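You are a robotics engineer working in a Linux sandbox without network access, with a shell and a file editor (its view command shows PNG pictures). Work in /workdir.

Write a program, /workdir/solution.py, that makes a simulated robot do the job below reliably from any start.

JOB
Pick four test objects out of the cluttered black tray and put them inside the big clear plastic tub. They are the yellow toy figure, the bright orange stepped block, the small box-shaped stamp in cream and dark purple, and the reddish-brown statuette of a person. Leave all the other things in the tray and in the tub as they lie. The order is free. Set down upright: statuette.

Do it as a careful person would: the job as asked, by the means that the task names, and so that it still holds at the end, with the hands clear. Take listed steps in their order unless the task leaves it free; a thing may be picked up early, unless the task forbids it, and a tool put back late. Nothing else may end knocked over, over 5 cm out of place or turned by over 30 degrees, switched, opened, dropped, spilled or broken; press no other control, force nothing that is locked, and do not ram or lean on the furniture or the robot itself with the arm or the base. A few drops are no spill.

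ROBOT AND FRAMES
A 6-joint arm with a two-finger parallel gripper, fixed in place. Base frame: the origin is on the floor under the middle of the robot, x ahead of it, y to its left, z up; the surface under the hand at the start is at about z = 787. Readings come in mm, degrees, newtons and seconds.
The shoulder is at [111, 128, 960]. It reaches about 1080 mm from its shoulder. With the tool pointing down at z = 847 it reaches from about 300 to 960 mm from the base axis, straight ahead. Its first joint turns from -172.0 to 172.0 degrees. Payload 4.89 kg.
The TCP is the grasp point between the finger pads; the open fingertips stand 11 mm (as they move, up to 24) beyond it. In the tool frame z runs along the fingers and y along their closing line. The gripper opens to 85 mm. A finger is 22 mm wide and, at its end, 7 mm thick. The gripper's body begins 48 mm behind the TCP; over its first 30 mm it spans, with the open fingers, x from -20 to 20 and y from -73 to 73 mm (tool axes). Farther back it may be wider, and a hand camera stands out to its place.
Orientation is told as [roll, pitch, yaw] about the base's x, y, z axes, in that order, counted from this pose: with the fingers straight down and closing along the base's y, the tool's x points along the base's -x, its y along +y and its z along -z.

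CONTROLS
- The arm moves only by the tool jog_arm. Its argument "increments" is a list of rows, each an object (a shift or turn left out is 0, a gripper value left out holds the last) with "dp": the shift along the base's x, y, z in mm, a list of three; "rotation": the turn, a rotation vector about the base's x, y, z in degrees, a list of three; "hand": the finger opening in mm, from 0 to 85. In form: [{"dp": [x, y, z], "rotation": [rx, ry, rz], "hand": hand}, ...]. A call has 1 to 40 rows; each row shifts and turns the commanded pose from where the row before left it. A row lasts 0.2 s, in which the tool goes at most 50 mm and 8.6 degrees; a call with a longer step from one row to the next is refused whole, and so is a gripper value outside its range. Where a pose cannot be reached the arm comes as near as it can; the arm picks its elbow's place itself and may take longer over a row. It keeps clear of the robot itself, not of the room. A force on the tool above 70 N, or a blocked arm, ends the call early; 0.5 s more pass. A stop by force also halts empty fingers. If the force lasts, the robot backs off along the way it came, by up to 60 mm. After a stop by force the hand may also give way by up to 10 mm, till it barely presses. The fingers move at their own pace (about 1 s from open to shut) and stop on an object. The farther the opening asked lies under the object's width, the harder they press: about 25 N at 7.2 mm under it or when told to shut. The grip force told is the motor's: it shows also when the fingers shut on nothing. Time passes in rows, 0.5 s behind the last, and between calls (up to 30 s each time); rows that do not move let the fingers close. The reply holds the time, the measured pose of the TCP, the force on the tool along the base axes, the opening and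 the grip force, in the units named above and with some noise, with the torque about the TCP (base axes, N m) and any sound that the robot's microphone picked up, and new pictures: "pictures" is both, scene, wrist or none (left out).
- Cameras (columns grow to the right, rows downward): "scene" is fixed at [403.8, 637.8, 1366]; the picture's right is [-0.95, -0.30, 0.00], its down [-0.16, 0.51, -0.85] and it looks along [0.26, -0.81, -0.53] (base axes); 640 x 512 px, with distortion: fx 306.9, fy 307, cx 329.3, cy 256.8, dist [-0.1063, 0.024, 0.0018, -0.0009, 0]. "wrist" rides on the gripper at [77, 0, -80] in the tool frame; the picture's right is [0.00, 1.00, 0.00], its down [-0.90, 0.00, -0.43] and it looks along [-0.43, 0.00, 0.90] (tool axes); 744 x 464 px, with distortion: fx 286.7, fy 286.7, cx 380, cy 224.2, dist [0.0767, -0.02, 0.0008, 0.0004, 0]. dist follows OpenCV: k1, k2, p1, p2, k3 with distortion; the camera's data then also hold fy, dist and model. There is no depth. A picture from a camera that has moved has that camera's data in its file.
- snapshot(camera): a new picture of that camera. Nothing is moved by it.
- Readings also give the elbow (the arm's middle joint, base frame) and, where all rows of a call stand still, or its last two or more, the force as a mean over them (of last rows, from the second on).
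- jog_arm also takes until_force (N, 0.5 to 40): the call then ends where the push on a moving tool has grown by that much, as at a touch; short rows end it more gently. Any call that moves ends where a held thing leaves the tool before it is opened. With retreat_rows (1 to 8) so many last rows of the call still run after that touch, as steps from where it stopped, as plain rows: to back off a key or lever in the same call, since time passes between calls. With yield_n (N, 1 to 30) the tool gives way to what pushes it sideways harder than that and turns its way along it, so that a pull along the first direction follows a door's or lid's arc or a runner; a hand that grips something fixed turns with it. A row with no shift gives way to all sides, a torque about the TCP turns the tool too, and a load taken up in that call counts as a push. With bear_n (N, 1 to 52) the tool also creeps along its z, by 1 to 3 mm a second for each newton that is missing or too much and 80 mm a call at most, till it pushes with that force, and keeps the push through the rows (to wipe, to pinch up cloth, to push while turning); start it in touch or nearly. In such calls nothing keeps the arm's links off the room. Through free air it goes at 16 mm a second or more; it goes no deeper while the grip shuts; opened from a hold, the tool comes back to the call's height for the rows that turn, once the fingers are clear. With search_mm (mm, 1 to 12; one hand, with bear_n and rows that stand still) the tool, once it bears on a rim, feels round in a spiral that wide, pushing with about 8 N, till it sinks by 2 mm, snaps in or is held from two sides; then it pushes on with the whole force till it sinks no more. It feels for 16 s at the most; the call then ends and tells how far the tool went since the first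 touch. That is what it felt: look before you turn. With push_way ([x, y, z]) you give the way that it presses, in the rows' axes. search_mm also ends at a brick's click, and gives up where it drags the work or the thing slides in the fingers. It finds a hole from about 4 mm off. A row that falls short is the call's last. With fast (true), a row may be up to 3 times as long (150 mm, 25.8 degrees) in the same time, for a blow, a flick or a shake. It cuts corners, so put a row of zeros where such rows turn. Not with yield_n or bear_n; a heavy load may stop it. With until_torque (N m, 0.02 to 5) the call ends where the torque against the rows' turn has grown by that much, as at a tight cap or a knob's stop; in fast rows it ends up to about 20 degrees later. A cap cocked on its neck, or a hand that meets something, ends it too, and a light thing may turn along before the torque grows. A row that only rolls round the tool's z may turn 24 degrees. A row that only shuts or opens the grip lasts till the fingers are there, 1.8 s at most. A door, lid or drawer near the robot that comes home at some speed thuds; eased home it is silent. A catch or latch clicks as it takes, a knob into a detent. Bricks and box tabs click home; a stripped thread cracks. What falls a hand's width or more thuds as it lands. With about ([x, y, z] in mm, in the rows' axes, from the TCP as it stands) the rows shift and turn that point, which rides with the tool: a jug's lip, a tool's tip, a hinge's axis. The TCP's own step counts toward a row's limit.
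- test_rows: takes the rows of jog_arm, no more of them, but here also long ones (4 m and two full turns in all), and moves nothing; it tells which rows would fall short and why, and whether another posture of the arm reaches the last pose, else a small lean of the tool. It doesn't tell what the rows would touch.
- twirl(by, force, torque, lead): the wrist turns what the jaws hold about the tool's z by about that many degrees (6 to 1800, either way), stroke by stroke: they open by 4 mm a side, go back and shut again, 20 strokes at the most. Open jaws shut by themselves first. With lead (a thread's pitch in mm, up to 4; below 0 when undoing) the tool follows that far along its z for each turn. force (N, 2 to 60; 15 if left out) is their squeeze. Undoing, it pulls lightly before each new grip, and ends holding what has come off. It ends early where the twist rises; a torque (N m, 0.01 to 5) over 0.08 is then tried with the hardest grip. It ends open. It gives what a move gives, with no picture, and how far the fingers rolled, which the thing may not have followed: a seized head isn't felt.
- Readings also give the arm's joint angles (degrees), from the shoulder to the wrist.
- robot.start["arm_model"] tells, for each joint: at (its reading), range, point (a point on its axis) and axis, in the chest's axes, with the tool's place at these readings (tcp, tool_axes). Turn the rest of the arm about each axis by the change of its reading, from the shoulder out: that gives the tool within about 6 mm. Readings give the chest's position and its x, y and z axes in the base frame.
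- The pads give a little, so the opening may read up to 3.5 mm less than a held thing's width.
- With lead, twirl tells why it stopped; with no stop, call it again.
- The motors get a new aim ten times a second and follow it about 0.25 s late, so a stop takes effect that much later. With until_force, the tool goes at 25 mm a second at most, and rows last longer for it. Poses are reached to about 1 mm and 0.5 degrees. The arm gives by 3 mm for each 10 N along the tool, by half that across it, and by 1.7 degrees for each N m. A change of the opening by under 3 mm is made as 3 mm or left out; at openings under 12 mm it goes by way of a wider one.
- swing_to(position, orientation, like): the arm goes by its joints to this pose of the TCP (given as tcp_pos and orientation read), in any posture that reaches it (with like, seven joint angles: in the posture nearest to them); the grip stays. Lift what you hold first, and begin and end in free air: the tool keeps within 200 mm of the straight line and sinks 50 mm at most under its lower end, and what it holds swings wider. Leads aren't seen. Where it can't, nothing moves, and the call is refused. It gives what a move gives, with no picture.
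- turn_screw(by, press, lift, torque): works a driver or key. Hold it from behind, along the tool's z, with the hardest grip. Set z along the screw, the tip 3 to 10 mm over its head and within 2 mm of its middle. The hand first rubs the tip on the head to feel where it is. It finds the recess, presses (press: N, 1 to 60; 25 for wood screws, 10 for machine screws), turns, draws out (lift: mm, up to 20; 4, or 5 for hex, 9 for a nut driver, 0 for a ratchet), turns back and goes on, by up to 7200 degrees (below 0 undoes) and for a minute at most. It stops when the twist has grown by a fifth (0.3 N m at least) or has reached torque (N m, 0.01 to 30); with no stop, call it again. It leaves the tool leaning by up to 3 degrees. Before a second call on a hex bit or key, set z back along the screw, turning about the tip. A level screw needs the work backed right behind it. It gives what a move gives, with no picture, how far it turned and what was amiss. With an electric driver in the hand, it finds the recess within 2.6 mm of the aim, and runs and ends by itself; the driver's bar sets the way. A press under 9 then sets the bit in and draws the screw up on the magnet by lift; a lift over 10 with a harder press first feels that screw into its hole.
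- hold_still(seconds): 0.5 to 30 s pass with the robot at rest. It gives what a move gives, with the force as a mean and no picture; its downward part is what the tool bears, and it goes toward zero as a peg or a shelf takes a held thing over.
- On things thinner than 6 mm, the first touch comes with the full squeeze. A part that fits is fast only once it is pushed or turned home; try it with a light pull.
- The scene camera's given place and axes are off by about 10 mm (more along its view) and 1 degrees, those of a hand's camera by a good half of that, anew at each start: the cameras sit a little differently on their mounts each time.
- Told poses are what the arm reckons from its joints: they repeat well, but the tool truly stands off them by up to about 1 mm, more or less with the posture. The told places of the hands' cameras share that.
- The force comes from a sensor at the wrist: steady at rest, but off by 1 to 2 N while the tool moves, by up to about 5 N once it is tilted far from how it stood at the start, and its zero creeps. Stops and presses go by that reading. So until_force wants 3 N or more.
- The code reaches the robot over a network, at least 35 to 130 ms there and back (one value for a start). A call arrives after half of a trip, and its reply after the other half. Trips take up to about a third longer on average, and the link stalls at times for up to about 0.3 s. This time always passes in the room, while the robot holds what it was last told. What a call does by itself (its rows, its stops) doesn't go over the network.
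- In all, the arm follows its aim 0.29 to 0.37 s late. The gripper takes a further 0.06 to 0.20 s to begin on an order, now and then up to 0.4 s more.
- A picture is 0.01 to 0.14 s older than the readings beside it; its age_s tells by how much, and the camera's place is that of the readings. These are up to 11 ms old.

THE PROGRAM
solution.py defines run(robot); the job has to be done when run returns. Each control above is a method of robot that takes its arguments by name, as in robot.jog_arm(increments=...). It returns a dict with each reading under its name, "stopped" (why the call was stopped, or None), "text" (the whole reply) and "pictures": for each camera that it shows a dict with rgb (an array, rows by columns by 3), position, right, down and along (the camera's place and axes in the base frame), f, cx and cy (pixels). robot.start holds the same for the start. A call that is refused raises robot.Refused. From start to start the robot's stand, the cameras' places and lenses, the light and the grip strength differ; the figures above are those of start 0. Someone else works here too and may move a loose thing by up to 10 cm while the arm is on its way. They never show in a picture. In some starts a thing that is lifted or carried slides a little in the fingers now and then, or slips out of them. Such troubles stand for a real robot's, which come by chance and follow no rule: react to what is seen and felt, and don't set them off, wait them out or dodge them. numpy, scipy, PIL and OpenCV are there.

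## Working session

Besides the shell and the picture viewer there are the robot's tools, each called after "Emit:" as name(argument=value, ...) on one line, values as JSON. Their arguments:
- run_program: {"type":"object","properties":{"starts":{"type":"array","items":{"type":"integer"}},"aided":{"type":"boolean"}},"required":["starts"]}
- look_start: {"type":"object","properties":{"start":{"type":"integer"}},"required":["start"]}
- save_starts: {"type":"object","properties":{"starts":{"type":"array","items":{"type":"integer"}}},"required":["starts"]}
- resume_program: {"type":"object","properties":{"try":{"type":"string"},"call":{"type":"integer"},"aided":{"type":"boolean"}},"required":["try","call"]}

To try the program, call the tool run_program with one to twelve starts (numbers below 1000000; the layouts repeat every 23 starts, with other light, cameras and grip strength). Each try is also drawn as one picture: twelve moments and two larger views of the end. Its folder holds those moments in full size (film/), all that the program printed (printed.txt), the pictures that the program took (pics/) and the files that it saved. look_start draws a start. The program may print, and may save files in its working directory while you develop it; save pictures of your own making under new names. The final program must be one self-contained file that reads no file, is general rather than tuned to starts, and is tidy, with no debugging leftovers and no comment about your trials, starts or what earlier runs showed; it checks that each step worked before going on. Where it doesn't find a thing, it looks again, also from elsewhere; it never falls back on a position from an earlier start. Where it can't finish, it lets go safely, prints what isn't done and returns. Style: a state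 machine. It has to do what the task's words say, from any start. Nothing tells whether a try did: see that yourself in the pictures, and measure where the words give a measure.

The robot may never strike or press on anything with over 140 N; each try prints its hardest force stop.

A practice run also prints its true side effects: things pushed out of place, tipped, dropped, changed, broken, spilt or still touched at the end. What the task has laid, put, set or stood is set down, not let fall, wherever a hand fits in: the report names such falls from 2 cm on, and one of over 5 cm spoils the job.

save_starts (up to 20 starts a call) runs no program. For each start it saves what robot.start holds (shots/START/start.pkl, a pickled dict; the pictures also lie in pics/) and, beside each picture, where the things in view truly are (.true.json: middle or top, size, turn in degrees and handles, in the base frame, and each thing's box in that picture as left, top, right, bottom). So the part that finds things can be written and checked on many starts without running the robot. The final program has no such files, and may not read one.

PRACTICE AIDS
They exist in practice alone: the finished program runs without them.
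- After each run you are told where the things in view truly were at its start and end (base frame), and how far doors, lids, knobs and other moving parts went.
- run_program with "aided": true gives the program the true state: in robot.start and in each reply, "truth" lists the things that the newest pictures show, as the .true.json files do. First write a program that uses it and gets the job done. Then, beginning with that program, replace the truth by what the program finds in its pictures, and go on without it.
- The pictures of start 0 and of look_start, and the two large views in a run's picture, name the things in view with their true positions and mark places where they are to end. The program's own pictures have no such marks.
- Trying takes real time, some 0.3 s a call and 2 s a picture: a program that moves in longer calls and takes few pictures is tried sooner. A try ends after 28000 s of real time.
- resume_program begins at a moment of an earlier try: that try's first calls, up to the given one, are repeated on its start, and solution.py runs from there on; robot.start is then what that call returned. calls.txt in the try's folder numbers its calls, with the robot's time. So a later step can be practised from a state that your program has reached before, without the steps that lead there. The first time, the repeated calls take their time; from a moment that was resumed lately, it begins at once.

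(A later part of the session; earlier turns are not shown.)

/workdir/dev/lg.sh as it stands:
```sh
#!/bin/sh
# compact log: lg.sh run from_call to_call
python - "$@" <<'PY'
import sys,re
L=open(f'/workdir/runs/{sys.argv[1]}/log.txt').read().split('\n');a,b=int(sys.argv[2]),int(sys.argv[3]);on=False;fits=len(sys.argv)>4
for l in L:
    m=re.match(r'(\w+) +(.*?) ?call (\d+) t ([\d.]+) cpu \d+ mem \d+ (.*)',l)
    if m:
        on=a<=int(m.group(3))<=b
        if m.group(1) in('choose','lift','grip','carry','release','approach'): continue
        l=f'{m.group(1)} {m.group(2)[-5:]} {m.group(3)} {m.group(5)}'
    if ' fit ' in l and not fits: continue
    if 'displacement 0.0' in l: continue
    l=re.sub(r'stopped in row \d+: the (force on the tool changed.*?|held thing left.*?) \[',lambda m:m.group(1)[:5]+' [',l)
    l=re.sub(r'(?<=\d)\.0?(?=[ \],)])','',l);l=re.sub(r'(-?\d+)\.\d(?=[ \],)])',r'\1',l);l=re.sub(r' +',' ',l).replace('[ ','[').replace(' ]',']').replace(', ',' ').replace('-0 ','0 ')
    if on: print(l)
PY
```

```bash
cd /workdir; cat src/g_job*
```

```text
# ---------------------------------------------------------------- the job

# x, y, z, pitch and yaw of the tool for a look over the whole table
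OVERVIEW = [(600, -300, 1130, 0, 0), (600, 0, 1150, 20, 0), (650, 300, 1100, -15, 0),
            (740, 330, 1080, 0, -70), (760, 0, 1080, 15, 0), (720, -380, 1080, 0, 60)]
# the camera's place and what it looks at, from the middle of the tub's floor
TUB_VIEWS = [((-270, 130, 300), (-140, 0, 0)), ((-30, 200, 320), (-70, 0, 0)), ((50, 0, 320), (-20, -30, 0)),
             ((-30, -210, 300), (-60, -40, 0)), ((-150, -90, 300), (-150, -60, 0)), ((-270, -130, 300), (-140, -40, 0)),
             ((-160, 150, 300), (-160, 110, 0))]
# the camera's place, from a thing
CLOSE_VIEWS = [(0, -140, 220), (-140, 0, 220), (0, 140, 220), (60, 0, 225)]
PATIENCE = 30        # visits to one state for one thing


class Job:
    """The state machine: each state is a method that returns the next one."""

    def __init__(self, robot):
        self.arm = Arm(robot)
        self.camera = Camera(robot.start['pictures']['wrist'], self.arm.at)
        self.world = World()
        self.tub, self.tray = self.world.tub, self.world.tray
        for thing in self.world.things:
            thing.pinches = Pinches(thing)
        self.queue, self.done = list(self.world.things), []
        self.visits = collections.Counter()
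        self.thing = None                       # the thing that is being worked on
        self.guesses = []                       # the places at which to look for it
        self.floor = self.berth = None          # where it is to be set down
        self.hold = None                        # the tool's pose in the frame of the thing that it holds
        self.later = []                         # the berths that are kept free for the things after it
        self.backdrop = {}                      # for each thing, the votes that other things draw
        self.unmoved = 0                        # close looks in a row that found it as it was
        self.searches = self.faults = 0
        self.holding = self.tub_known = self.table_known = False

    def run(self):
        state = self.survey
        while state:
            self.visits[self.thing, state] += 1
            if self.visits[self.thing, state] > PATIENCE and state in (self.inspect, self.aim):
                state = self.let_go if self.holding else self.give_up
            try:
                state = state()
            except Exception as fault:      # no fault may leave a thing hanging in the hand
                print(f'The step "{state.__name__}" failed: {fault}')
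                state = self.after_fault()
        self.report()

    def after_fault(self):
        """Lets go safely and begins the thing anew; after several faults the job ends."""
        self.faults += 1
        if self.faults > 5:
            return None
        if self.holding:
            return self.let_go
        return self.choose if self.faults < 4 and self.thing else self.finish

    def report(self):
        """Prints what isn't done."""
        for thing in self.world.things:
            if thing not in self.done:
                inside = thing.pose is not None and self.tub.heights is not None and self.in_order(thing)
                print(f'Not done: the {thing.name} ' + ('lies in the tub, but could not be set down anew.'
                                                        if inside else 'does not lie properly in the tub.'))

    # ------------------------------------------------------------ moving and looking

    def travel(self, goal, hand=None, picture=False):
        """Rises and goes to above the goal, clear of everything; tells whether it got there."""
        gone, load = ([self.thing], carried(self.thing, self.hold)) if self.holding else ([], None)
        gap = self.arm.gap if hand is None else max(hand, self.arm.gap)
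        _, route = Planner(self.arm, self.world, gone).route(self.arm.at, goal, gap, load)
        if route[0, 2, 3] > self.arm.at[2, 3] + 10 and not self.arm.follow(route[:1], 25 if self.holding else 45):
            return False
        return self.arm.follow(route[1:], 30 if self.holding else 48, hand, picture)

    def view(self, shaded=False):
        return View(self.camera, self.arm.picture(), self.arm.gap, shaded)

    def overview(self, variant):
        """Views of the whole table; each variant looks from other places."""
        views = []
        for x, y, z, pitch, yaw in OVERVIEW:
            place = [x - 110 * variant, y * (1 + variant / 6), z]
            tool = pose(yawed(yaw + 35 * variant) @ turn([0, pitch, 0]) @ DOWN, place)
            if self.arm.reaches(tool):
                if self.tub.heights is None:
                    self.arm.follow([tool], hand=OPEN, picture=True)
                else:
                    self.travel(tool, OPEN, picture=True)
                views.append(self.view())
        return views

    def look(self, sights):
        """Views for pairs of the camera's place and its target."""
        views = []
        for eye, target in sights:
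            tool = self.arm.viewpoint(self.camera.mount, eye, target, TABLE + self.tub.top + 42)
            if tool is not None:
                self.travel(tool, OPEN, picture=True)
                views.append(self.view())
        return views

    def look_round(self, middle, turned=0):
        offsets = CLOSE_VIEWS @ yawed(turned).T
        if norm(middle + offsets[-1] - spot(self.arm.at)) < norm(middle + offsets[0] - spot(self.arm.at)):
            offsets = offsets[::-1]
        return self.look([(middle + offset, middle) for offset in offsets])

    def look_into_tub(self):
        outward = self.tub.pose @ pose(yawed(180 * (self.tub.pose[0, 0] < 0)), [0, 0, 0])
        return self.look([placed(outward, np.array(sight)) for sight in TUB_VIEWS])

    def map_tub(self, views):
        """Finds the tub anew, with the things that are done riding in it, and maps what else it holds."""
        before = self.tub.pose
        self.tub.track(views)
        if norm(spot(self.tub.pose) - spot(before)) > 5:
            for thing in self.done:
                thing.pose = self.tub.pose @ inverse(before) @ thing.pose
        self.world.sense_floor(views[:len(TUB_VIEWS)], self.tub.depth > 3, TABLE + self.tub.floor)
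        self.tub_known = True

    def locate(self, thing, views, near, radius):
        """Finds the thing's pose within the radius; tells whether the views show it there."""
        volume = votes(thing, views) * (norm(ROOM[..., :2] - near[:2]) < radius)
        fits = [fit(thing, views, peak) for peak in peaks(volume, 1 + (radius > 100))]
        if thing.pose is not None:
            fits.append(refine(thing, views, thing.pose[None]))
        fits = [at for at in fits if convincing(thing, views, at)]
        if fits:
            at = sided(thing, views, likeliest(thing, views, np.array(fits)))
            thing.pose = seated(thing, views, at, self.world.ground()[cells(thing.centre(at))])
        forget(views)
        return bool(fits)

    def in_order(self, thing):
        """Whether the thing is inside the tub, with a proper side up."""
        points = placed(thing.pose, thing.points)
        return (self.tub.inside(points).min() > -25 and thing.centre()[2] < TABLE + self.tub.top - 20
                and angle(thing.pose[2, :3], thing.ends).min() < (12 if thing.upright else 40))

    def still_holds(self):
        """Lets the fingers come to rest; if the thing is leaving them, the hand rises so as not to press on it."""
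        arm, gap = self.arm, self.berth.grasp.width
        for _ in range(4):
            if arm.reply['stopped'] or abs(arm.gap - gap) > 3:
                rise, gap = 20 * (arm.gap < gap - 10), arm.gap
                arm.follow([shifted(arm.at, rise * UP)], 20, hand=0)
        self.holding = arm.gap > 5
        return self.holding

    def feel_hold(self):
        """Sees how the thing sits in the hand and notes that in the berth."""
        grasp = self.berth.grasp
        self.hold = in_hand(self.thing, self.view(shaded=True), self.arm.at, grasp)
        width = grasp.width if abs(self.arm.gap - grasp.width) < 4 else self.arm.gap + 1
        self.berth = self.berth._replace(grasp=grasp._replace(tool=self.arm.at, hold=self.hold, width=width))

    def unhand(self):
        """Opens the fingers and draws them back. If the thing comes along, caught between them or on their
        outsides, it is lowered again and another opening is tried."""
        thing, arm, down = self.thing, self.arm, self.arm.at
        thing.pose = down @ inverse(self.hold)
        for gap in release_gaps(thing, self.hold, arm.gap):
            arm.grip(gap)
            arm.follow([backed(down, 16)], 8, picture=True)
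            left, taken = overlap(thing, self.view(shaded=True))(np.array([thing.pose, arm.at @ inverse(self.hold)]))
            if taken < max(left, 0.05):
                break
            arm.follow([down], 3, until_force=4)
        self.holding, self.guesses = False, [thing.centre()]
        arm.follow([backed(down, 45)], 12)

    # ------------------------------------------------------------ where to put a thing

    def choose_berth(self, grasps):
        """A berth in the tub; or on the table if the thing is better taken anew from there."""
        self.berth, self.later = None, []
        if grasps:
            self.berth_in_tub(grasps)
            if self.berth is None or self.berth.merit < -40:
                self.berth_on_table(grasps)

    def berth_in_tub(self, grasps):
        planner, outside = Planner(self.arm, self.world, [self.thing]), (TABLE + self.tub.top) * (self.tub.depth < -30)
        self.floor = Floor(planner, self.tub.depth > 0, TABLE + self.tub.floor, 4, self.holding, outside)
        choices = [self.floor.berths(self.thing, grasps, self.thing.ends)]
        if choices[0]:
            for k, other in enumerate(self.queue[1:], 2):
                if other.pose is not None:
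                    likely = Planner(self.arm, self.world, self.queue[:k]).grasps(other, other.pose, 40)
                    choices.append(self.floor.berths(other, likely, other.ends))
            self.berth, self.later = self.floor.pack([berths for berths in choices if berths])

    def berth_on_table(self, grasps):
        thing, radius = self.thing, norm(MAP - self.arm.base[:2])
        sideways = np.abs((MAP - spot(self.tub.pose)[:2]) @ self.tub.pose[:2, 1])
        area = (self.tub.depth < -90) & (sideways < 150) & (self.tray.depth < -170) & (radius > 380) & (radius < 650)
        if not self.table_known and not self.holding:
            self.world.sense_floor(self.look_round(at_level(MAP[area].mean(0), TABLE + 60)), area, TABLE)
            self.table_known = True
        floor = Floor(Planner(self.arm, self.world, [thing]), area, TABLE, 14, self.holding)
        options = [(up, 50 + 40 * sum(angle(up, stop) < 10 for stop in thing.stops)) for up in thing.rests]
        if self.holding:
            options.append((-grasps[0].hold[:3, 2], 150))
        best = self.berth.merit if self.berth else -np.inf if self.holding else -290
        for up, handicap in options:
            for merit, berth in floor.stopovers(thing, grasps, up):
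                if merit - handicap > best:
                    best, self.floor, self.berth, self.later = merit - handicap, floor, berth, []

    # ------------------------------------------------------------ states

    def survey(self):
        """Finds the tub, the tray and the four things, and maps what lies in the tub."""
        views = [self.view()]
        for variant in range(3):
            views += self.overview(variant)
            self.camera.whiten(views)
            self.camera.calibrate(views)
            if self.tub.search(views) and self.tray.search(views):
                break
        else:
            print('The tub and the tray were not both found.')
            return self.finish
        self.tub.stand()
        self.tray.stand()
        forget(views, everything=True)
        close = self.look_into_tub()
        self.camera.calibrate(views + close)
        self.tray.track(views)
        for thing in self.queue:
            in_tub = votes(thing, close) * (self.tub.inside(ROOM) > 0) * (ROOM[..., 2] < TABLE + self.tub.top / 2)
            thing.lookalikes = ROOM[in_tub > max(0.06, 0.3 * in_tub.max())]
            self.backdrop[thing] = votes(thing, views)
            for peak in peaks(self.backdrop[thing] * (self.tray.inside(ROOM) > -10), 1):
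                nearest = sorted(views, key=lambda view: norm(spot(view.eye) - peak))[:4]
                thing.pose = fit(thing, nearest, peak)
                self.backdrop[thing] *= norm(ROOM[..., :2] - peak[:2]) > thing.radius + 25
                forget(views)
        forget(views, everything=True)
        self.map_tub(close)
        return self.choose

    def choose(self):
        """Turns to the next thing."""
        if not self.queue:
            return self.review
        self.thing, self.searches = self.queue[0], 0
        self.guesses = [] if self.thing.pose is None else [self.thing.centre()]
        return self.inspect

    def search(self):
        """Looks over the whole table for a thing that isn't where it was expected."""
        if self.searches == 3:
            return self.give_up
        volume = votes(self.thing, self.overview(self.searches))
        distrust = 0.75 * (2 - self.searches)
        self.guesses = peaks(volume - distrust * ndimage.maximum_filter(self.backdrop[self.thing], 3), 3)
        self.searches += 1
        return self.inspect

    def inspect(self):
        """Takes a close look at the thing, at the other things near it and at what else is in the way."""
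        if not self.guesses:
            self.thing.pose = None
            return self.search
        thing, guess, before = self.thing, self.guesses.pop(0), self.thing.pose
        views = self.look_round(guess, 25 * (self.visits[thing, self.inspect] % 3 - 1))
        if len(views) < 3 or not self.locate(thing, views, guess, 220):
            return self.inspect
        self.guesses, self.searches = [thing.centre()], 0
        self.unmoved = self.unmoved + 1 if before is not None and thing.moved(before, thing.pose) < 4 else 0
        if norm(thing.centre() - guess) > 70:
            return self.inspect
        for other in self.world.placed_things([thing]):
            if norm(other.centre() - thing.centre()) < 170:
                self.locate(other, views, other.centre(), 100)
        self.world.sense_clutter(views, thing.centre())
        return self.plan

    def plan(self):
        """Chooses a grasp and a berth."""
        if not self.tub_known:
            self.map_tub(self.look_into_tub())
        self.choose_berth(Planner(self.arm, self.world, [self.thing]).grasps(self.thing, self.thing.pose))
        return self.approach if self.berth and self.berth.grasp.merit > -45 else self.drag

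    def drag(self):
        """Slides a hemmed-in thing to where the fingers fit round it."""
        arm, least = self.arm, self.berth.grasp.merit + 25 if self.berth else -np.inf
        drag = self.visits[self.thing, self.drag] < 8 and Planner(arm, self.world, [self.thing]).drag(self.thing, least)
        if not drag:
            return self.approach if self.berth else self.put_off
        tool, shift = drag
        above = shifted(tool, 30 * UP)
        if self.travel(above, 0) and arm.follow([above], 20):
            arm.follow([shifted(tool, -12 * UP)], 3, until_force=4)
            if arm.reply['stopped'] and arm.at[2, 3] < tool[2, 3] + 10:
                arm.follow([shifted(arm.at, shift)], 6, bear_n=6, push_way=[0, 0, -1])
            arm.follow([shifted(arm.at, 30 * UP)], 12)
        return self.inspect

    def approach(self):
        """Brings the open fingers round the thing, as long as it stays where it was."""
        thing, grasp = self.thing, self.berth.grasp
        above = backed(grasp.tool, 55)
        if not (self.travel(above, grasp.opening) and self.arm.follow([above], 20, picture=True)):
            thing.pinches.doubt(grasp, 15)
            return self.inspect
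        wary = self.unmoved < 3
        if wary and displacement(thing, self.view(shaded=True)) > 5:
            return self.inspect
        free = self.arm.follow([grasp.tool], 5, picture=True, until_force=4)
        moved = wary and displacement(thing, self.view(shaded=True)) > 6
        if not moved and (free or norm(spot(self.arm.at) - spot(grasp.tool)) < 4):
            return self.grip
        if not moved:
            thing.pinches.doubt(grasp, 15)
        self.arm.follow([above], 12)
        return self.inspect

    def grip(self):
        """Shuts the fingers; they have to stop at the thing's width."""
        grasp = self.berth.grasp
        self.arm.grip(0)
        if not -7 < self.arm.gap - grasp.width < 7:
            self.arm.grip(grasp.opening)
            self.arm.follow([backed(self.arm.at, 45)], 12)
            self.thing.pinches.doubt(grasp, 15)
            return self.inspect
        self.holding, self.hold, self.unmoved = True, inverse(self.thing.pose) @ self.arm.at, 0
        self.berth = self.berth._replace(grasp=grasp._replace(tool=self.arm.at, hold=self.hold))
        return self.lift

    def lift(self):
        """Raises the thing, slowly at first, till it is clear of all else."""
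        arm, aside = self.arm, np.zeros(3)
        if max(self.tub.inside(self.thing.centre()), self.tray.inside(self.thing.centre())) < -10:
            aside = self.floor.planner.sidestep(arm.at, arm.gap, carried(self.thing, self.hold))
        _, route = self.floor.way_to(self.berth)
        if arm.follow([shifted(arm.at, aside + 24 * UP)], 8):
            arm.follow(shifted(route[:1], aside), 20, picture=True)
        return self.aim

    def aim(self):
        """Suits the berth to how the thing sits in the hand now."""
        if not self.still_holds():
            return self.recover
        expected = self.berth.merit
        self.feel_hold()
        if self.floor.merits(self.thing, self.berth.pose[None], self.berth.grasp)[0] < expected - 2:
            self.berth = self.floor.adjusted(self.berth, self.later)
        if self.berth.merit < expected - 25:
            self.choose_berth([self.berth.grasp])
        if self.berth is None:
            return self.let_go
        goal = self.berth.pose @ self.hold
        swing = norm(turn_vector(axes(goal) @ axes(self.arm.at).T))
        return self.set_down if norm((spot(goal) - spot(self.arm.at))[:2]) < 30 and swing < 20 else self.carry

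    def carry(self):
        """Brings the thing above its berth."""
        if not self.travel(self.berth.pose @ self.hold, picture=True) and self.still_holds():
            self.thing.blocked.append(self.berth.pose)
        return self.aim

    def set_down(self):
        """Lowers the thing till the floor bears it; if something else is in the way, it aims anew."""
        thing, arm, goal = self.thing, self.arm, self.berth.pose @ self.hold
        if self.travel(goal) and arm.follow([shifted(goal, 16 * UP)], 5, until_force=4):
            arm.follow([shifted(goal, -14 * UP)], 3, until_force=4)
        if not self.still_holds():
            return self.recover
        if abs(arm.at[2, 3] - goal[2, 3]) > 4:
            self.feel_hold()
        at = arm.at @ inverse(self.hold)
        height = placed(at, thing.skin)[:, 2].min() - self.floor.z
        askew = angle(at[2, :3], self.berth.pose[2, :3])
        highest, steepest = (6, 12) if thing.upright else (min(9 + 5 * len(thing.blocked), 18), 35)
        if height < highest and askew < steepest:
            return self.release
        hindered = max(height, arm.at[2, 3] - goal[2, 3]) >= 6
        again = hindered and not self.tub_known and self.tub.inside(spot(at)) > -25
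        if hindered:
            thing.blocked.append(self.berth.pose)
            self.tub_known = False
        self.travel(arm.at, picture=True)
        return self.put_aside if again else self.aim

    def put_aside(self):
        """The tub isn't as it was mapped: the thing is to wait on the table while the tub is looked at anew."""
        berth, self.berth = self.berth, None
        self.berth_on_table([berth.grasp._replace(tool=self.arm.at)])
        self.berth = self.berth or berth
        return self.aim

    def release(self):
        """Leaves the thing at its berth."""
        self.unhand()
        if self.tub.inside(self.thing.centre()) > 0:
            return self.verify
        self.thing.stops.append(self.thing.pose[2, :3])
        return self.inspect

    def let_go(self):
        """There is no berth for the held thing: lowers it where it is till it is borne, and opens the hand."""
        self.arm.follow([pose(axes(self.arm.at), at_level(spot(self.arm.at)[:2], TABLE))], 5, until_force=4)
        self.unhand()
        self.thing.pose, self.tub_known = None, False
        return self.inspect

    def verify(self):
        """Looks whether the thing rests properly in the tub."""
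        thing = self.thing
        views = self.look_round(thing.centre())
        if not (self.locate(thing, views, thing.centre(), 100) and self.in_order(thing)):
            return self.inspect
        self.done.append(self.queue.pop(0))
        return self.choose

    def recover(self):
        """The thing has left the fingers: looks for it from high up, as it may have come to rest on a rim."""
        fell_from = self.thing.centre(self.arm.at @ inverse(self.hold))
        self.thing.pinches.doubt(self.berth.grasp, 2)
        self.thing.pose, self.thing.stops = None, []
        self.tub_known &= self.tub.inside(fell_from) < -80
        self.arm.follow([shifted(self.arm.at, 40 * UP)], 20)
        self.guesses = [at_level(fell_from[:2], TABLE + 35)]
        if self.locate(self.thing, self.look_round(self.guesses[0] + 90 * UP), fell_from, 300):
            self.guesses.insert(0, self.thing.centre())
        return self.inspect

    def put_off(self):
        """No plan was found: looks once more, then lets the other things go first, then takes any side up."""
        thing, count = self.thing, self.visits[self.thing, self.put_off]
        if count > 4:
            return self.give_up
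        if count == 2:
            self.queue.append(self.queue.pop(0))
            return self.choose
        if count == 4 and not thing.upright:
            thing.ends = thing.rests
        self.tub_known = False
        return self.inspect

    def give_up(self):
        """Leaves the thing undone."""
        self.queue.pop(0)
        return self.choose

    def review(self):
        """A last look at all that was set down; what has been disturbed is done again."""
        self.thing = None
        if self.done:
            views = self.look_into_tub()
            self.map_tub(views)
            for thing in self.done[:]:
                nearest = sorted(views, key=lambda view: norm(spot(view.eye) - thing.centre()))[:4]
                if not (self.locate(thing, nearest, thing.centre(), 100) and self.in_order(thing)):
                    close = self.look_round(thing.centre())
                    if not (self.locate(thing, close, thing.centre(), 100) and self.in_order(thing)):
                        self.done.remove(thing)
                        self.queue.append(thing)
        return self.choose if self.queue else self.finish

    def finish(self):
        """Takes the hand out of the way."""
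        if self.tub.heights is not None:
            self.travel(pose(DOWN, OVERVIEW[1][:3]))


def run(robot):
    Job(robot).run()
```

```bash
cd /workdir; cat src/a_base.py; dev/lg.sh 028_start75 0 2000 | head -150
```

```text
"""Moves four test objects from the black tray into the clear tub, and stands the statuette upright there.

All is seen with the hand camera. The tub, the tray and the four things are found by fitting models of their
shapes to pictures from several places; what else lies about goes into a height map. Grasps, routes and places
in the tub (berths) are planned against that map. The class Job is the state machine:

    survey > choose > inspect > plan > approach > grip > lift > aim > carry > set_down > release > verify > choose
    and, when no thing is left, review > finish

A thing that is not where it was, or has left the fingers, leads back to inspect, by way of search or recover.
Lengths are in mm, angles in degrees, and poses are 4 x 4 matrices in the base frame.
"""
import collections
import itertools

import cv2
import numpy as np
from scipy import ndimage, optimize, spatial
from scipy.spatial.transform import Rotation

cv2.setNumThreads(1)

UP = np.array([0.0, 0.0, 1.0])
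DOWN = np.diag([-1.0, 1.0, -1.0])       # the tool's axes when it points straight down
TABLE = 787.0
OPEN = 85.0
STILL = [{'dp': [0, 0, 0]}]


# ---------------------------------------------------------------- geometry

def turn(vectors):
    """Rotation matrices for rotation vectors in degrees."""
    vectors = np.asarray(vectors, float)
    matrices = Rotation.from_rotvec(vectors.reshape(-1, 3), degrees=True).as_matrix()
    return matrices.reshape(vectors.shape[:-1] + (3, 3))


def turn_vector(matrices):
    vectors = Rotation.from_matrix(matrices.reshape(-1, 3, 3)).as_rotvec(degrees=True)
    return vectors.reshape(matrices.shape[:-1])


def yawed(degrees):
    return turn(np.multiply.outer(degrees, UP))


def norm(vectors):
    return np.linalg.norm(vectors, axis=-1)


def unit(vectors):
    return vectors / np.maximum(norm(vectors), 1e-9)[..., None]


def angle(a, b):
    return np.degrees(np.arccos(np.clip(np.sum(unit(a) * unit(b), -1), -1, 1)))


def shortest_turn(a, b):
    """The rotation vector that takes direction a to direction b."""
    return unit(np.cross(a, b) + [1e-9, 0, 0]) * angle(a, b)[..., None]


def lattice(*axes):
    return np.stack(np.meshgrid(*axes, indexing='ij'), -1)


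def at_level(flat, z):
    return np.concatenate([flat, np.broadcast_to(np.float32(z), flat.shape[:-1])[..., None]], -1)


def pose(rotation, position):
    """4 x 4 poses from rotations and positions; the two broadcast."""
    position = np.asarray(position, float)
    out = np.zeros(np.broadcast_shapes(rotation.shape[:-2], position.shape[:-1]) + (4, 4))
    out[..., :3, :3], out[..., :3, 3], out[..., 3, 3] = rotation, position, 1
    return out


def spot(poses):
    return poses[..., :3, 3]


def axes(poses):
    return poses[..., :3, :3]


def shifted(poses, shift):
    return pose(axes(poses), spot(poses) + shift)


def inverse(poses):
    return np.linalg.inv(poses)


def placed(poses, points):
    """The points (n, 3) as each of the poses carries them."""
    return points @ axes(poses).swapaxes(-1, -2) + spot(poses)[..., None, :]


# ---------------------------------------------------------------- the robot

def lean(tools):
    return angle(tools[..., :3, 2], -UP)


def backed(tools, distance):
    return shifted(tools, -distance * tools[..., :3, 2])


def fingertip(gap):
    """How far the fingertips stand beyond the TCP: they swing on 57 mm links."""
    return 24.3 - 57 + np.sqrt(57 ** 2 - (gap / 2 - 5.3) ** 2)


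def finger_parts(gap):
    """Pads, followers and links as prisms along the tool's x: (half width, outline in y, z)."""
    y, z = gap / 2, fingertip(gap)
    finger = [(11, [(y, z), (y + 8, z), (y + 9, z - 38), (y, z - 38)]),
              (14, [(y, z - 37), (y + 26, z - 37), (y + 32, z - 50), (y, z - 50)]),
              (20, [(y + 1, z - 46), (y + 32, z - 48), (64 + gap / 10, -66 - gap / 4), (6, -82)])]
    return [(half, np.array(outline) * (side, 1)) for half, outline in finger for side in (1, -1)]


class Arm:
    """Kinematics and motion of the arm."""

    def __init__(self, robot):
        self.robot = robot
        model = robot.start['arm_model']
        chest = np.array(robot.start['chest position'])
        point, axis = np.array(model['point']), np.array(model['axis'])
        self.base = point[0] + chest
        self.side = (point[5] - point[0]) @ axis[1]
        self.links = [norm(np.cross(point[b] - point[a], axis[1])) for a, b in ((1, 3), (3, 4))]
        self.wrist = abs((point[6] - point[5]) @ axis[5])
        self.length = (model['tcp'] - point[5]) @ axis[6]
        self.note(robot.start)

    def note(self, reply):
        self.reply = reply
        self.gap = reply['finger_gap']
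        turned = Rotation.from_euler('xyz', reply['orientation'], degrees=True).as_matrix()
        self.at = pose(turned @ DOWN, reply['tcp_pos'])

    def posture(self, poses):
        """Base joint, last joint, stretch, bend of the wrist, and the centres of its three joints."""
        along = poses[..., :3, 2]
        centre = spot(poses) - self.length * along
        out = centre - self.base
        radius = np.maximum(norm(out[..., :2]), self.side)
        first = np.arctan2(out[..., 1], out[..., 0]) - np.arcsin(self.side / radius)
        across = np.stack([-np.sin(first), np.cos(first), 0 * first], -1)
        fifth = unit(np.cross(across, along))
        last = np.arctan2(np.sum(fifth * poses[..., :3, 1], -1), np.sum(fifth * poses[..., :3, 0], -1))
        joints = np.array([centre, centre + self.wrist * fifth, centre + self.wrist * fifth - self.side * across])
        return np.degrees(first), -np.degrees(last), norm(joints[2] - self.base), angle(across, along), joints

    def reaches(self, poses, spare=0):
        _, last, stretch, bend, joints = self.posture(poses)
        return ((np.abs(last) < 168 - spare / 4) & (np.abs(bend - 90) < 58)
                & (stretch < sum(self.links) - 17 - spare) & (stretch > 170 + 3 * lean(poses) + spare)
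                & (norm((spot(poses) - self.base)[..., :2]) > 220 + 2 * lean(poses))
                & (joints[..., 2].min(0) > TABLE + 95))

    def coordinates(self, at):
        """Position, lean and yaw of a pose, the yaw unwrapped as the last joint must take it."""
        slant = shortest_turn(-UP, at[:3, 2])
        level = turn(-slant) @ axes(at) @ DOWN
        first, last = self.posture(at)[:2]
        yaw = np.degrees(np.arctan2(level[1, 0], level[0, 0]))
        yaw += 360 * np.round((first - last - yaw) / 360)
        return np.r_[spot(at), slant[:2], yaw]

    def between(self, start, end, step):
        """Poses from behind start up to end, at most step mm and 7.5 degrees apart."""
        a, b = self.coordinates(start), self.coordinates(end)
        swing = norm(b[3:5] - a[3:5]) + abs(b[5] - a[5])
        count = int(np.ceil(max(norm(b[:3] - a[:3]) / step, swing / min(7.5, step / 4), 1)))
        c = np.linspace(a, b, count + 1)[1:]
        return pose(turn(c[:, 3:] * (1, 1, 0)) @ yawed(c[:, 5]) @ DOWN, c[:, :3])

    def follow(self, waypoints, step=45, hand=None, picture=False, **limits):
        """Goes through the waypoints; tells whether the tool got to the last one unhindered."""
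        path = [self.at]
        for waypoint in waypoints:
            path.extend(self.between(path[-1], waypoint, step))
        while len(path) > 1:
            rows = [{'dp': (spot(b) - spot(a)).tolist(), 'rotation': turn_vector(axes(b) @ axes(a).T).tolist()}
                    for a, b in zip(path, path[1:39])]
            path = path[len(rows):]
            shown = picture and len(path) == 1
            if hand is not None:
                rows[0]['hand'] = float(hand)
            self.note(self.robot.jog_arm(increments=rows + STILL * 2 * shown,
                                         pictures='wrist' if shown else 'none', **limits))
            error = inverse(path[0]) @ self.at
            if self.reply['stopped'] or norm(spot(error)) > 8 or norm(turn_vector(axes(error))) > 4:
                return False
        return True

    def grip(self, gap):
        self.note(self.robot.jog_arm(increments=[{'hand': float(gap)}] + STILL * 2))

    def picture(self):
        if 'wrist' not in self.reply['pictures']:
            self.note(self.robot.jog_arm(increments=STILL * 2, pictures='wrist'))
        return self.reply['pictures']['wrist']

    def viewpoint(self, mount, eye, target, lowest):
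        """The handiest tool pose that has the camera at or near eye and the target well in view."""
        eye = np.array(eye, float)
        out = unit((eye - self.base) * (1, 1, 0))
        leans = turn(np.multiply.outer(np.arange(-20, 36, 5), np.cross(out, UP)))
        rotations = (leans[:, None] @ yawed(np.arange(0, 360, 10)) @ DOWN).reshape(-1, 3, 3)
        pull = -20 * out if norm((eye - self.base)[:2]) > 550 else 20 * out
        for _ in range(30):
            tools = pose(rotations, eye - rotations @ spot(mount))
            spot(tools)[:, 2] = np.maximum(spot(tools)[:, 2], lowest)
            seen = placed(inverse(tools @ mount), np.array([target], float))[:, 0]
            off = np.degrees(np.arctan2(seen[:, :2], seen[:, 2:]))
            good = self.reaches(tools, 8) & (np.abs(off[:, 0]) < 28) & (np.abs(off[:, 1] + 7) < 13)
            if good.any():
                cost = (np.abs(self.posture(tools)[1] - self.posture(self.at)[1]) / 5
                        + lean(tools) + norm(off + (0, 5)))
                return tools[np.argmin(np.where(good, cost, np.inf))]
            eye += pull
        return None
survey 0 [554 169 1176 0 0 -0] gap 85.2
 bins [939 -321 787 0 0 -0] [896 140 787 0 0 -0] cam [5 -1 0 0 0 -0]
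 rough ped block [745 55 843 1 0 -2] ([747 55 840] -94 0)
 rough oy figure [765 136 824 -1 0 -3] ([768 135 824] -93 0)
 rough ple stamp [739 3 824 0 0 1] ([741 4 821] 89 92)
 rough statuette [932 294 849 0 1 -0] ([933 294 846] -90 0)
inspect block 13 [845 -202 999 1 5 -20] gap 85.2
 located True ped block [745 55 840 0 0 -4] true ([747 55 840] -94 0)
 located True oy figure [765 136 824 0 0 -3] true ([768 135 824] -93 0)
 located True ple stamp [740 3 821 0 0 1] true ([741 4 821] 89 92)
plan block 17 [733 31 980 0 0 -160] gap 85.2
 grasp 25 [753 55 865 1 15 -4] hold [7 0 24 0 -165 -0] w 33 o 53 berth 19 [716 -311 852 12 9 -53] room [9] [11]
aim block 23 [754 56 970 1 15 -4] gap 32.8
 grasp 25 [754 56 970 1 15 -4] hold [8 1 26 2 -164 1] w 33 o 53 berth 19 [717 -311 854 12 10 -51] room [9] [13]
 held [745 55 943 0 0 -6] true ([748 56 944] -94 0)
aim block 24 [717 -311 1016 12 10 -52] gap 32.8
 grasp 25 [717 -311 1016 12 10 -52] hold [7 0 29 1 -163 -2] w 33 o 53 berth 19 [716 -311 857 14 9 -52] room [9] [9]
 held [711 -306 986 -2 0 -52] true ([713 -306 987] -142 1)
set_down block 24 [717 -311 1016 12 10 -52] gap 32.8
 stop 27 force [715 -311 859] [0 0 0] gap 32.8
 plays [11 5 20 32]
 left 0.91 taken 0.53 ([712 -305 828] -143 0)
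verify block 31 [722 -323 903 14 9 -52] gap 44.0
 located True ped block [711 -304 827 0 0 -52] true ([712 -305 828] -143 0)
inspect igure 36 [730 -373 967 0 0 80] gap 85.2
 located True oy figure [765 135 824 0 0 -3] true ([768 135 824] -93 0)
 located True ple stamp [741 3 821 0 0 -0] true ([741 4 821] 89 92)
plan igure 40 [742 115 967 0 0 -160] gap 85.2
 grasp 6 [738 137 821 0 0 -3] hold [-28 0 -3 0 180 0] w 75 o 85 berth -10 [733 -410 808 0 0 -132] room [-1] [6]
 stop 45 held [739 137 852] [-1 0 11] gap 56.4
aim igure 45 [739 138 852 0 0 -3] gap 56.4
 stop 46 held [738 137 866] [0 0 -0] gap 20.7
 grasp 6 [738 138 821 0 0 -3] hold [-28 0 -3 0 -179 -0] w 75 o 85 berth -10 [734 -410 808 0 0 -132] room [-1] [6]
 held [765 135 909 0 0 -3] true ([764 137 824] -92 0)
recover igure 48 [738 138 906 0 0 -3] gap 0.0
 located True oy figure [761 136 824 0 0 -1] true ([764 137 824] -92 0)
inspect igure 53 [778 74 1051 0 0 80] gap 85.2
 located True oy figure [761 137 824 0 0 -1] true ([764 137 824] -92 0)
 located True ple stamp [740 3 821 0 0 -1] true ([741 4 821] 89 92)
plan igure 57 [745 116 968 0 0 -140] gap 85.2
 grasp 4 [737 138 821 0 0 -2] hold [-24 0 -2 0 180 0] w 74 o 85 berth -7 [734 -412 808 0 0 -134] room [1] [7]
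aim igure 63 [737 138 925 0 0 -2] gap 73.3
 grasp 4 [737 138 925 0 0 -2] hold [-21 0 0 0 178 -0] w 74 o 85 berth -7 [732 -414 812 -1 1 -134] room [1] [7]
 held [758 137 923 0 1 -2] true ([761 137 924] -92 2)
aim igure 64 [732 -413 965 -1 1 -134] gap 72.1
 grasp 4 [732 -413 965 -1 1 -134] hold [-19 0 2 0 177 0] w 74 o 85 berth -7 [732 -415 813 -2 1 -134] room [1] [7]
 held [717 -427 962 1 1 -133] true ([718 -428 962] 136 2)
set_down igure 64 [732 -413 965 -1 1 -134] gap 72.1
 stop 67 force [732 -415 813] [0 0 0] gap 72.1
 plays [11 5 12 12]
 left 0.94 taken 0.58 ([718 -430 811] 136 0)
verify igure 71 [733 -415 858 -2 2 -134] gap 83.6
 located True oy figure [718 -429 811 0 0 -134] true ([718 -430 811] 136 0)
inspect stamp 76 [742 -487 967 0 0 80] gap 83.6
 located True ple stamp [740 3 821 0 0 -0] true ([741 4 821] 89 92)
plan stamp 80 [732 -19 966 0 0 -160] gap 83.6
 grasp -3 [748 4 848 0 0 -1] hold [7 0 26 0 180 0] w 60 o 74 berth -13 [829 -444 835 0 0 -97] room [7] [11]
 stop 86 held [747 4 963] [-1 0 -0] gap 0.0
aim stamp 86 [747 4 963 0 0 -1] gap 0.0
 grasp -3 [748 4 849 0 0 -1] hold [6 0 27 0 179 -0] w 60 o 74 berth -13 [829 -444 836 0 0 -97] room [7] [9]
 held [740 3 955 0 0 -0] true ([739 7 821] 84 92)
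recover stamp 87 [747 4 983 0 0 -1] gap 0.0
 located True ple stamp [738 7 821 0 0 -4] true ([739 7 821] 84 92)
inspect stamp 92 [767 -60 1051 0 0 80] gap 85.2
 located True ple stamp [738 7 821 0 0 -5] true ([739 7 821] 84 92)
plan stamp 96 [736 -16 966 0 0 -140] gap 85.2
 grasp -3 [746 7 848 0 0 -6] hold [7 0 26 0 180 0] w 60 o 74 berth -12 [828 -444 835 0 0 -96] room [7] [11]
aim stamp 102 [746 6 966 0 0 -6] gap 60.0
 grasp -3 [746 6 966 0 0 -6] hold [7 0 27 0 179 -0] w 60 o 74 berth -12 [828 -445 835 0 0 -96] room [7] [11]
 held [739 7 938 0 0 -5] true ([739 7 938] 84 92)
 stop 104 PRACTICE DROP [723 -86 1000] [0 0 0] gap 0.0
aim stamp 105 [723 -87 1021 0 0 -23] gap 0.0
 grasp -3 [746 6 966 0 0 -6] hold [7 0 27 0 179 -0] w 60 o 74 berth -12 [828 -445 835 0 0 -96] room [7] [11]
 held [717 -83 1013 0 0 -22] true ([747 57 821] 94 92)
recover stamp 106 [724 -87 1040 0 0 -23] gap 0.0
 located True ple stamp [746 57 821 0 0 5] true ([747 57 821] 94 92)
inspect stamp 111 [744 -150 1051 0 0 80] gap 85.2
 located True ple stamp [746 57 821 0 0 4] true ([747 57 821] 94 92)
plan stamp 115 [729 24 965 0 0 -170] gap 85.2
 grasp 32 [754 58 826 0 0 5] hold [7 0 4 0 180 0] w 60 o 80 berth 19 [836 -435 813 0 0 -144] room [13] [3]
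aim stamp 128 [755 56 930 0 0 5] gap 60.0
 grasp 32 [755 56 930 0 0 5] hold [7 -1 4 0 178 0] w 60 o 80 berth 19 [836 -435 813 -1 1 -144] room [14] [3]
 held [747 56 925 0 1 4] true ([748 56 925] 94 92)
 THUD
 stop 130 PRACTICE DROP [680 -131 977] [0 0 0] gap 0.0
aim stamp 131 [680 -132 998 0 0 -47] gap 0.0
 grasp 32 [755 56 930 0 0 5] hold [7 -1 4 0 178 0] w 60 o 80 berth 19 [836 -435 813 -1 1 -144] room [14] [3]
 held [676 -125 1013 0 1 -46] true ([703 -97 817] -33 90)
recover stamp 132 [681 -132 1018 0 0 -47] gap 0.0
 located False ple stamp False true ([703 -97 817] -33 90)
inspect stamp 137 [700 -194 1051 0 0 80] gap 85.2
 located False ple stamp False true ([703 -97 817] -33 90)
inspect stamp 141 [700 -193 967 0 0 80] gap 85.2
search stamp 141 [700 -193 967 0 0 80] gap 85.2
inspect stamp 147 [720 -381 1079 0 0 60] gap 85.2
 located False ple stamp False true ([703 -97 817] -33 90)
inspect stamp 151 [676 -117 992 0 0 -180] gap 85.2
 located False ple stamp False true ([703 -97 817] -33 90)
inspect stamp 155 [694 -185 966 0 0 80] gap 85.2
 located False ple stamp False true ([703 -97 817] -33 90)
inspect stamp 159 [712 -465 1002 0 0 100] gap 85.2
search stamp 159 [712 -465 1002 0 0 100] gap 85.2
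inspect stamp 165 [610 -444 1081 0 0 95] gap 85.2
 located False ple stamp False true ([703 -97 817] -33 90)
inspect stamp 169 [783 594 1075 16 -19 -130] gap 85.2
 located False ple stamp False true ([703 -97 817] -33 90)
inspect stamp 174 [783 630 1046 20 -23 -130] gap 85.2
 located True ple stamp [185 -286 861 0 76 -140] true ([703 -97 817] -33 90)
inspect stamp 181 [267 -187 1029 0 0 50] gap 85.2
 located True ple stamp [171 -473 857 3 67 -146] true ([703 -97 817] -33 90)
inspect stamp 185 [210 -356 999 0 0 70] gap 85.2
 located False ple stamp [171 -473 857 3 67 -146] true ([703 -97 817] -33 90)
inspect stamp 189 [243 -525 996 0 0 80] gap 85.2
search stamp 189 [243 -525 996 0 0 80] gap 85.2
inspect stamp 195 [720 -379 1080 0 0 60] gap 85.2
 located False ple stamp False true ([703 -97 817] -33 90)
inspect stamp 199 [684 -120 991 0 0 -160] gap 85.2
 located False ple stamp False true ([703 -97 817] -33 90)
inspect stamp 203 [729 -173 967 0 0 99] gap 85.2
 located False ple stamp False true ([703 -97 817] -33 90)
inspect stamp 207 [728 -206 966 0 0 50] gap 85.2
search stamp 207 [728 -206 966 0 0 50] gap 85.2
inspect stamp 213 [610 -443 1081 0 0 95] gap 85.2
 located False ple stamp False true ([703 -97 817] -33 90)
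inspect stamp 217 [755 597 1078 13 -15 -130] gap 85.2
 located False ple stamp False true ([703 -97 817] -33 90)
inspect stamp 223 [808 604 1051 19 -23 -130] gap 85.2
 located False ple stamp False true ([703 -97 817] -33 90)
inspect stamp 227 [300 -184 1025 0 0 70] gap 85.2
search stamp 227 [300 -184 1025 0 0 70] gap 85.2
inspect stamp 232 [539 0 1080 -14 5 70] gap 85.2
 located False ple stamp False true ([703 -97 817] -33 90)
inspect stamp 236 [683 -166 990 0 0 50] gap 85.2
 located False ple stamp False true ([703 -97 817] -33 90)
inspect stamp 240 [719 -126 967 0 0 -160] gap 85.2
 located True ple stamp [162 235 843 115 -4 -46] true ([703 -97 817] -33 90)
plan stamp 245 [168 208 975 0 0 72] gap 85.2
drag stamp 252 [850 -190 999 1 5 -10] gap 85.2
 drag -> inspect 10s
inspect stamp 253 [192 219 956 0 0 141] gap 0.0
 located True ple stamp [195 221 982 -28 -22 69] true ([703 -97 817] -33 90)
inspect stamp 257 [192 219 956 0 0 141] gap 85.2
 located True ple stamp [195 209 980 -21 148 -54] true ([703 -97 817] -33 90)
plan stamp 265 [192 219 956 0 0 141] gap 85.2
drag stamp 265 [192 219 956 0 0 141] gap 85.2
 drag -> inspect 23s
inspect stamp 266 [192 219 956 0 0 141] gap 85.2
 located True ple stamp [197 205 981 -28 146 -70] true ([703 -97 817] -33 90)
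plan stamp 274 [192 219 956 0 0 141] gap 85.2
drag stamp 274 [192 219 956 0 0 141] gap 85.2
```

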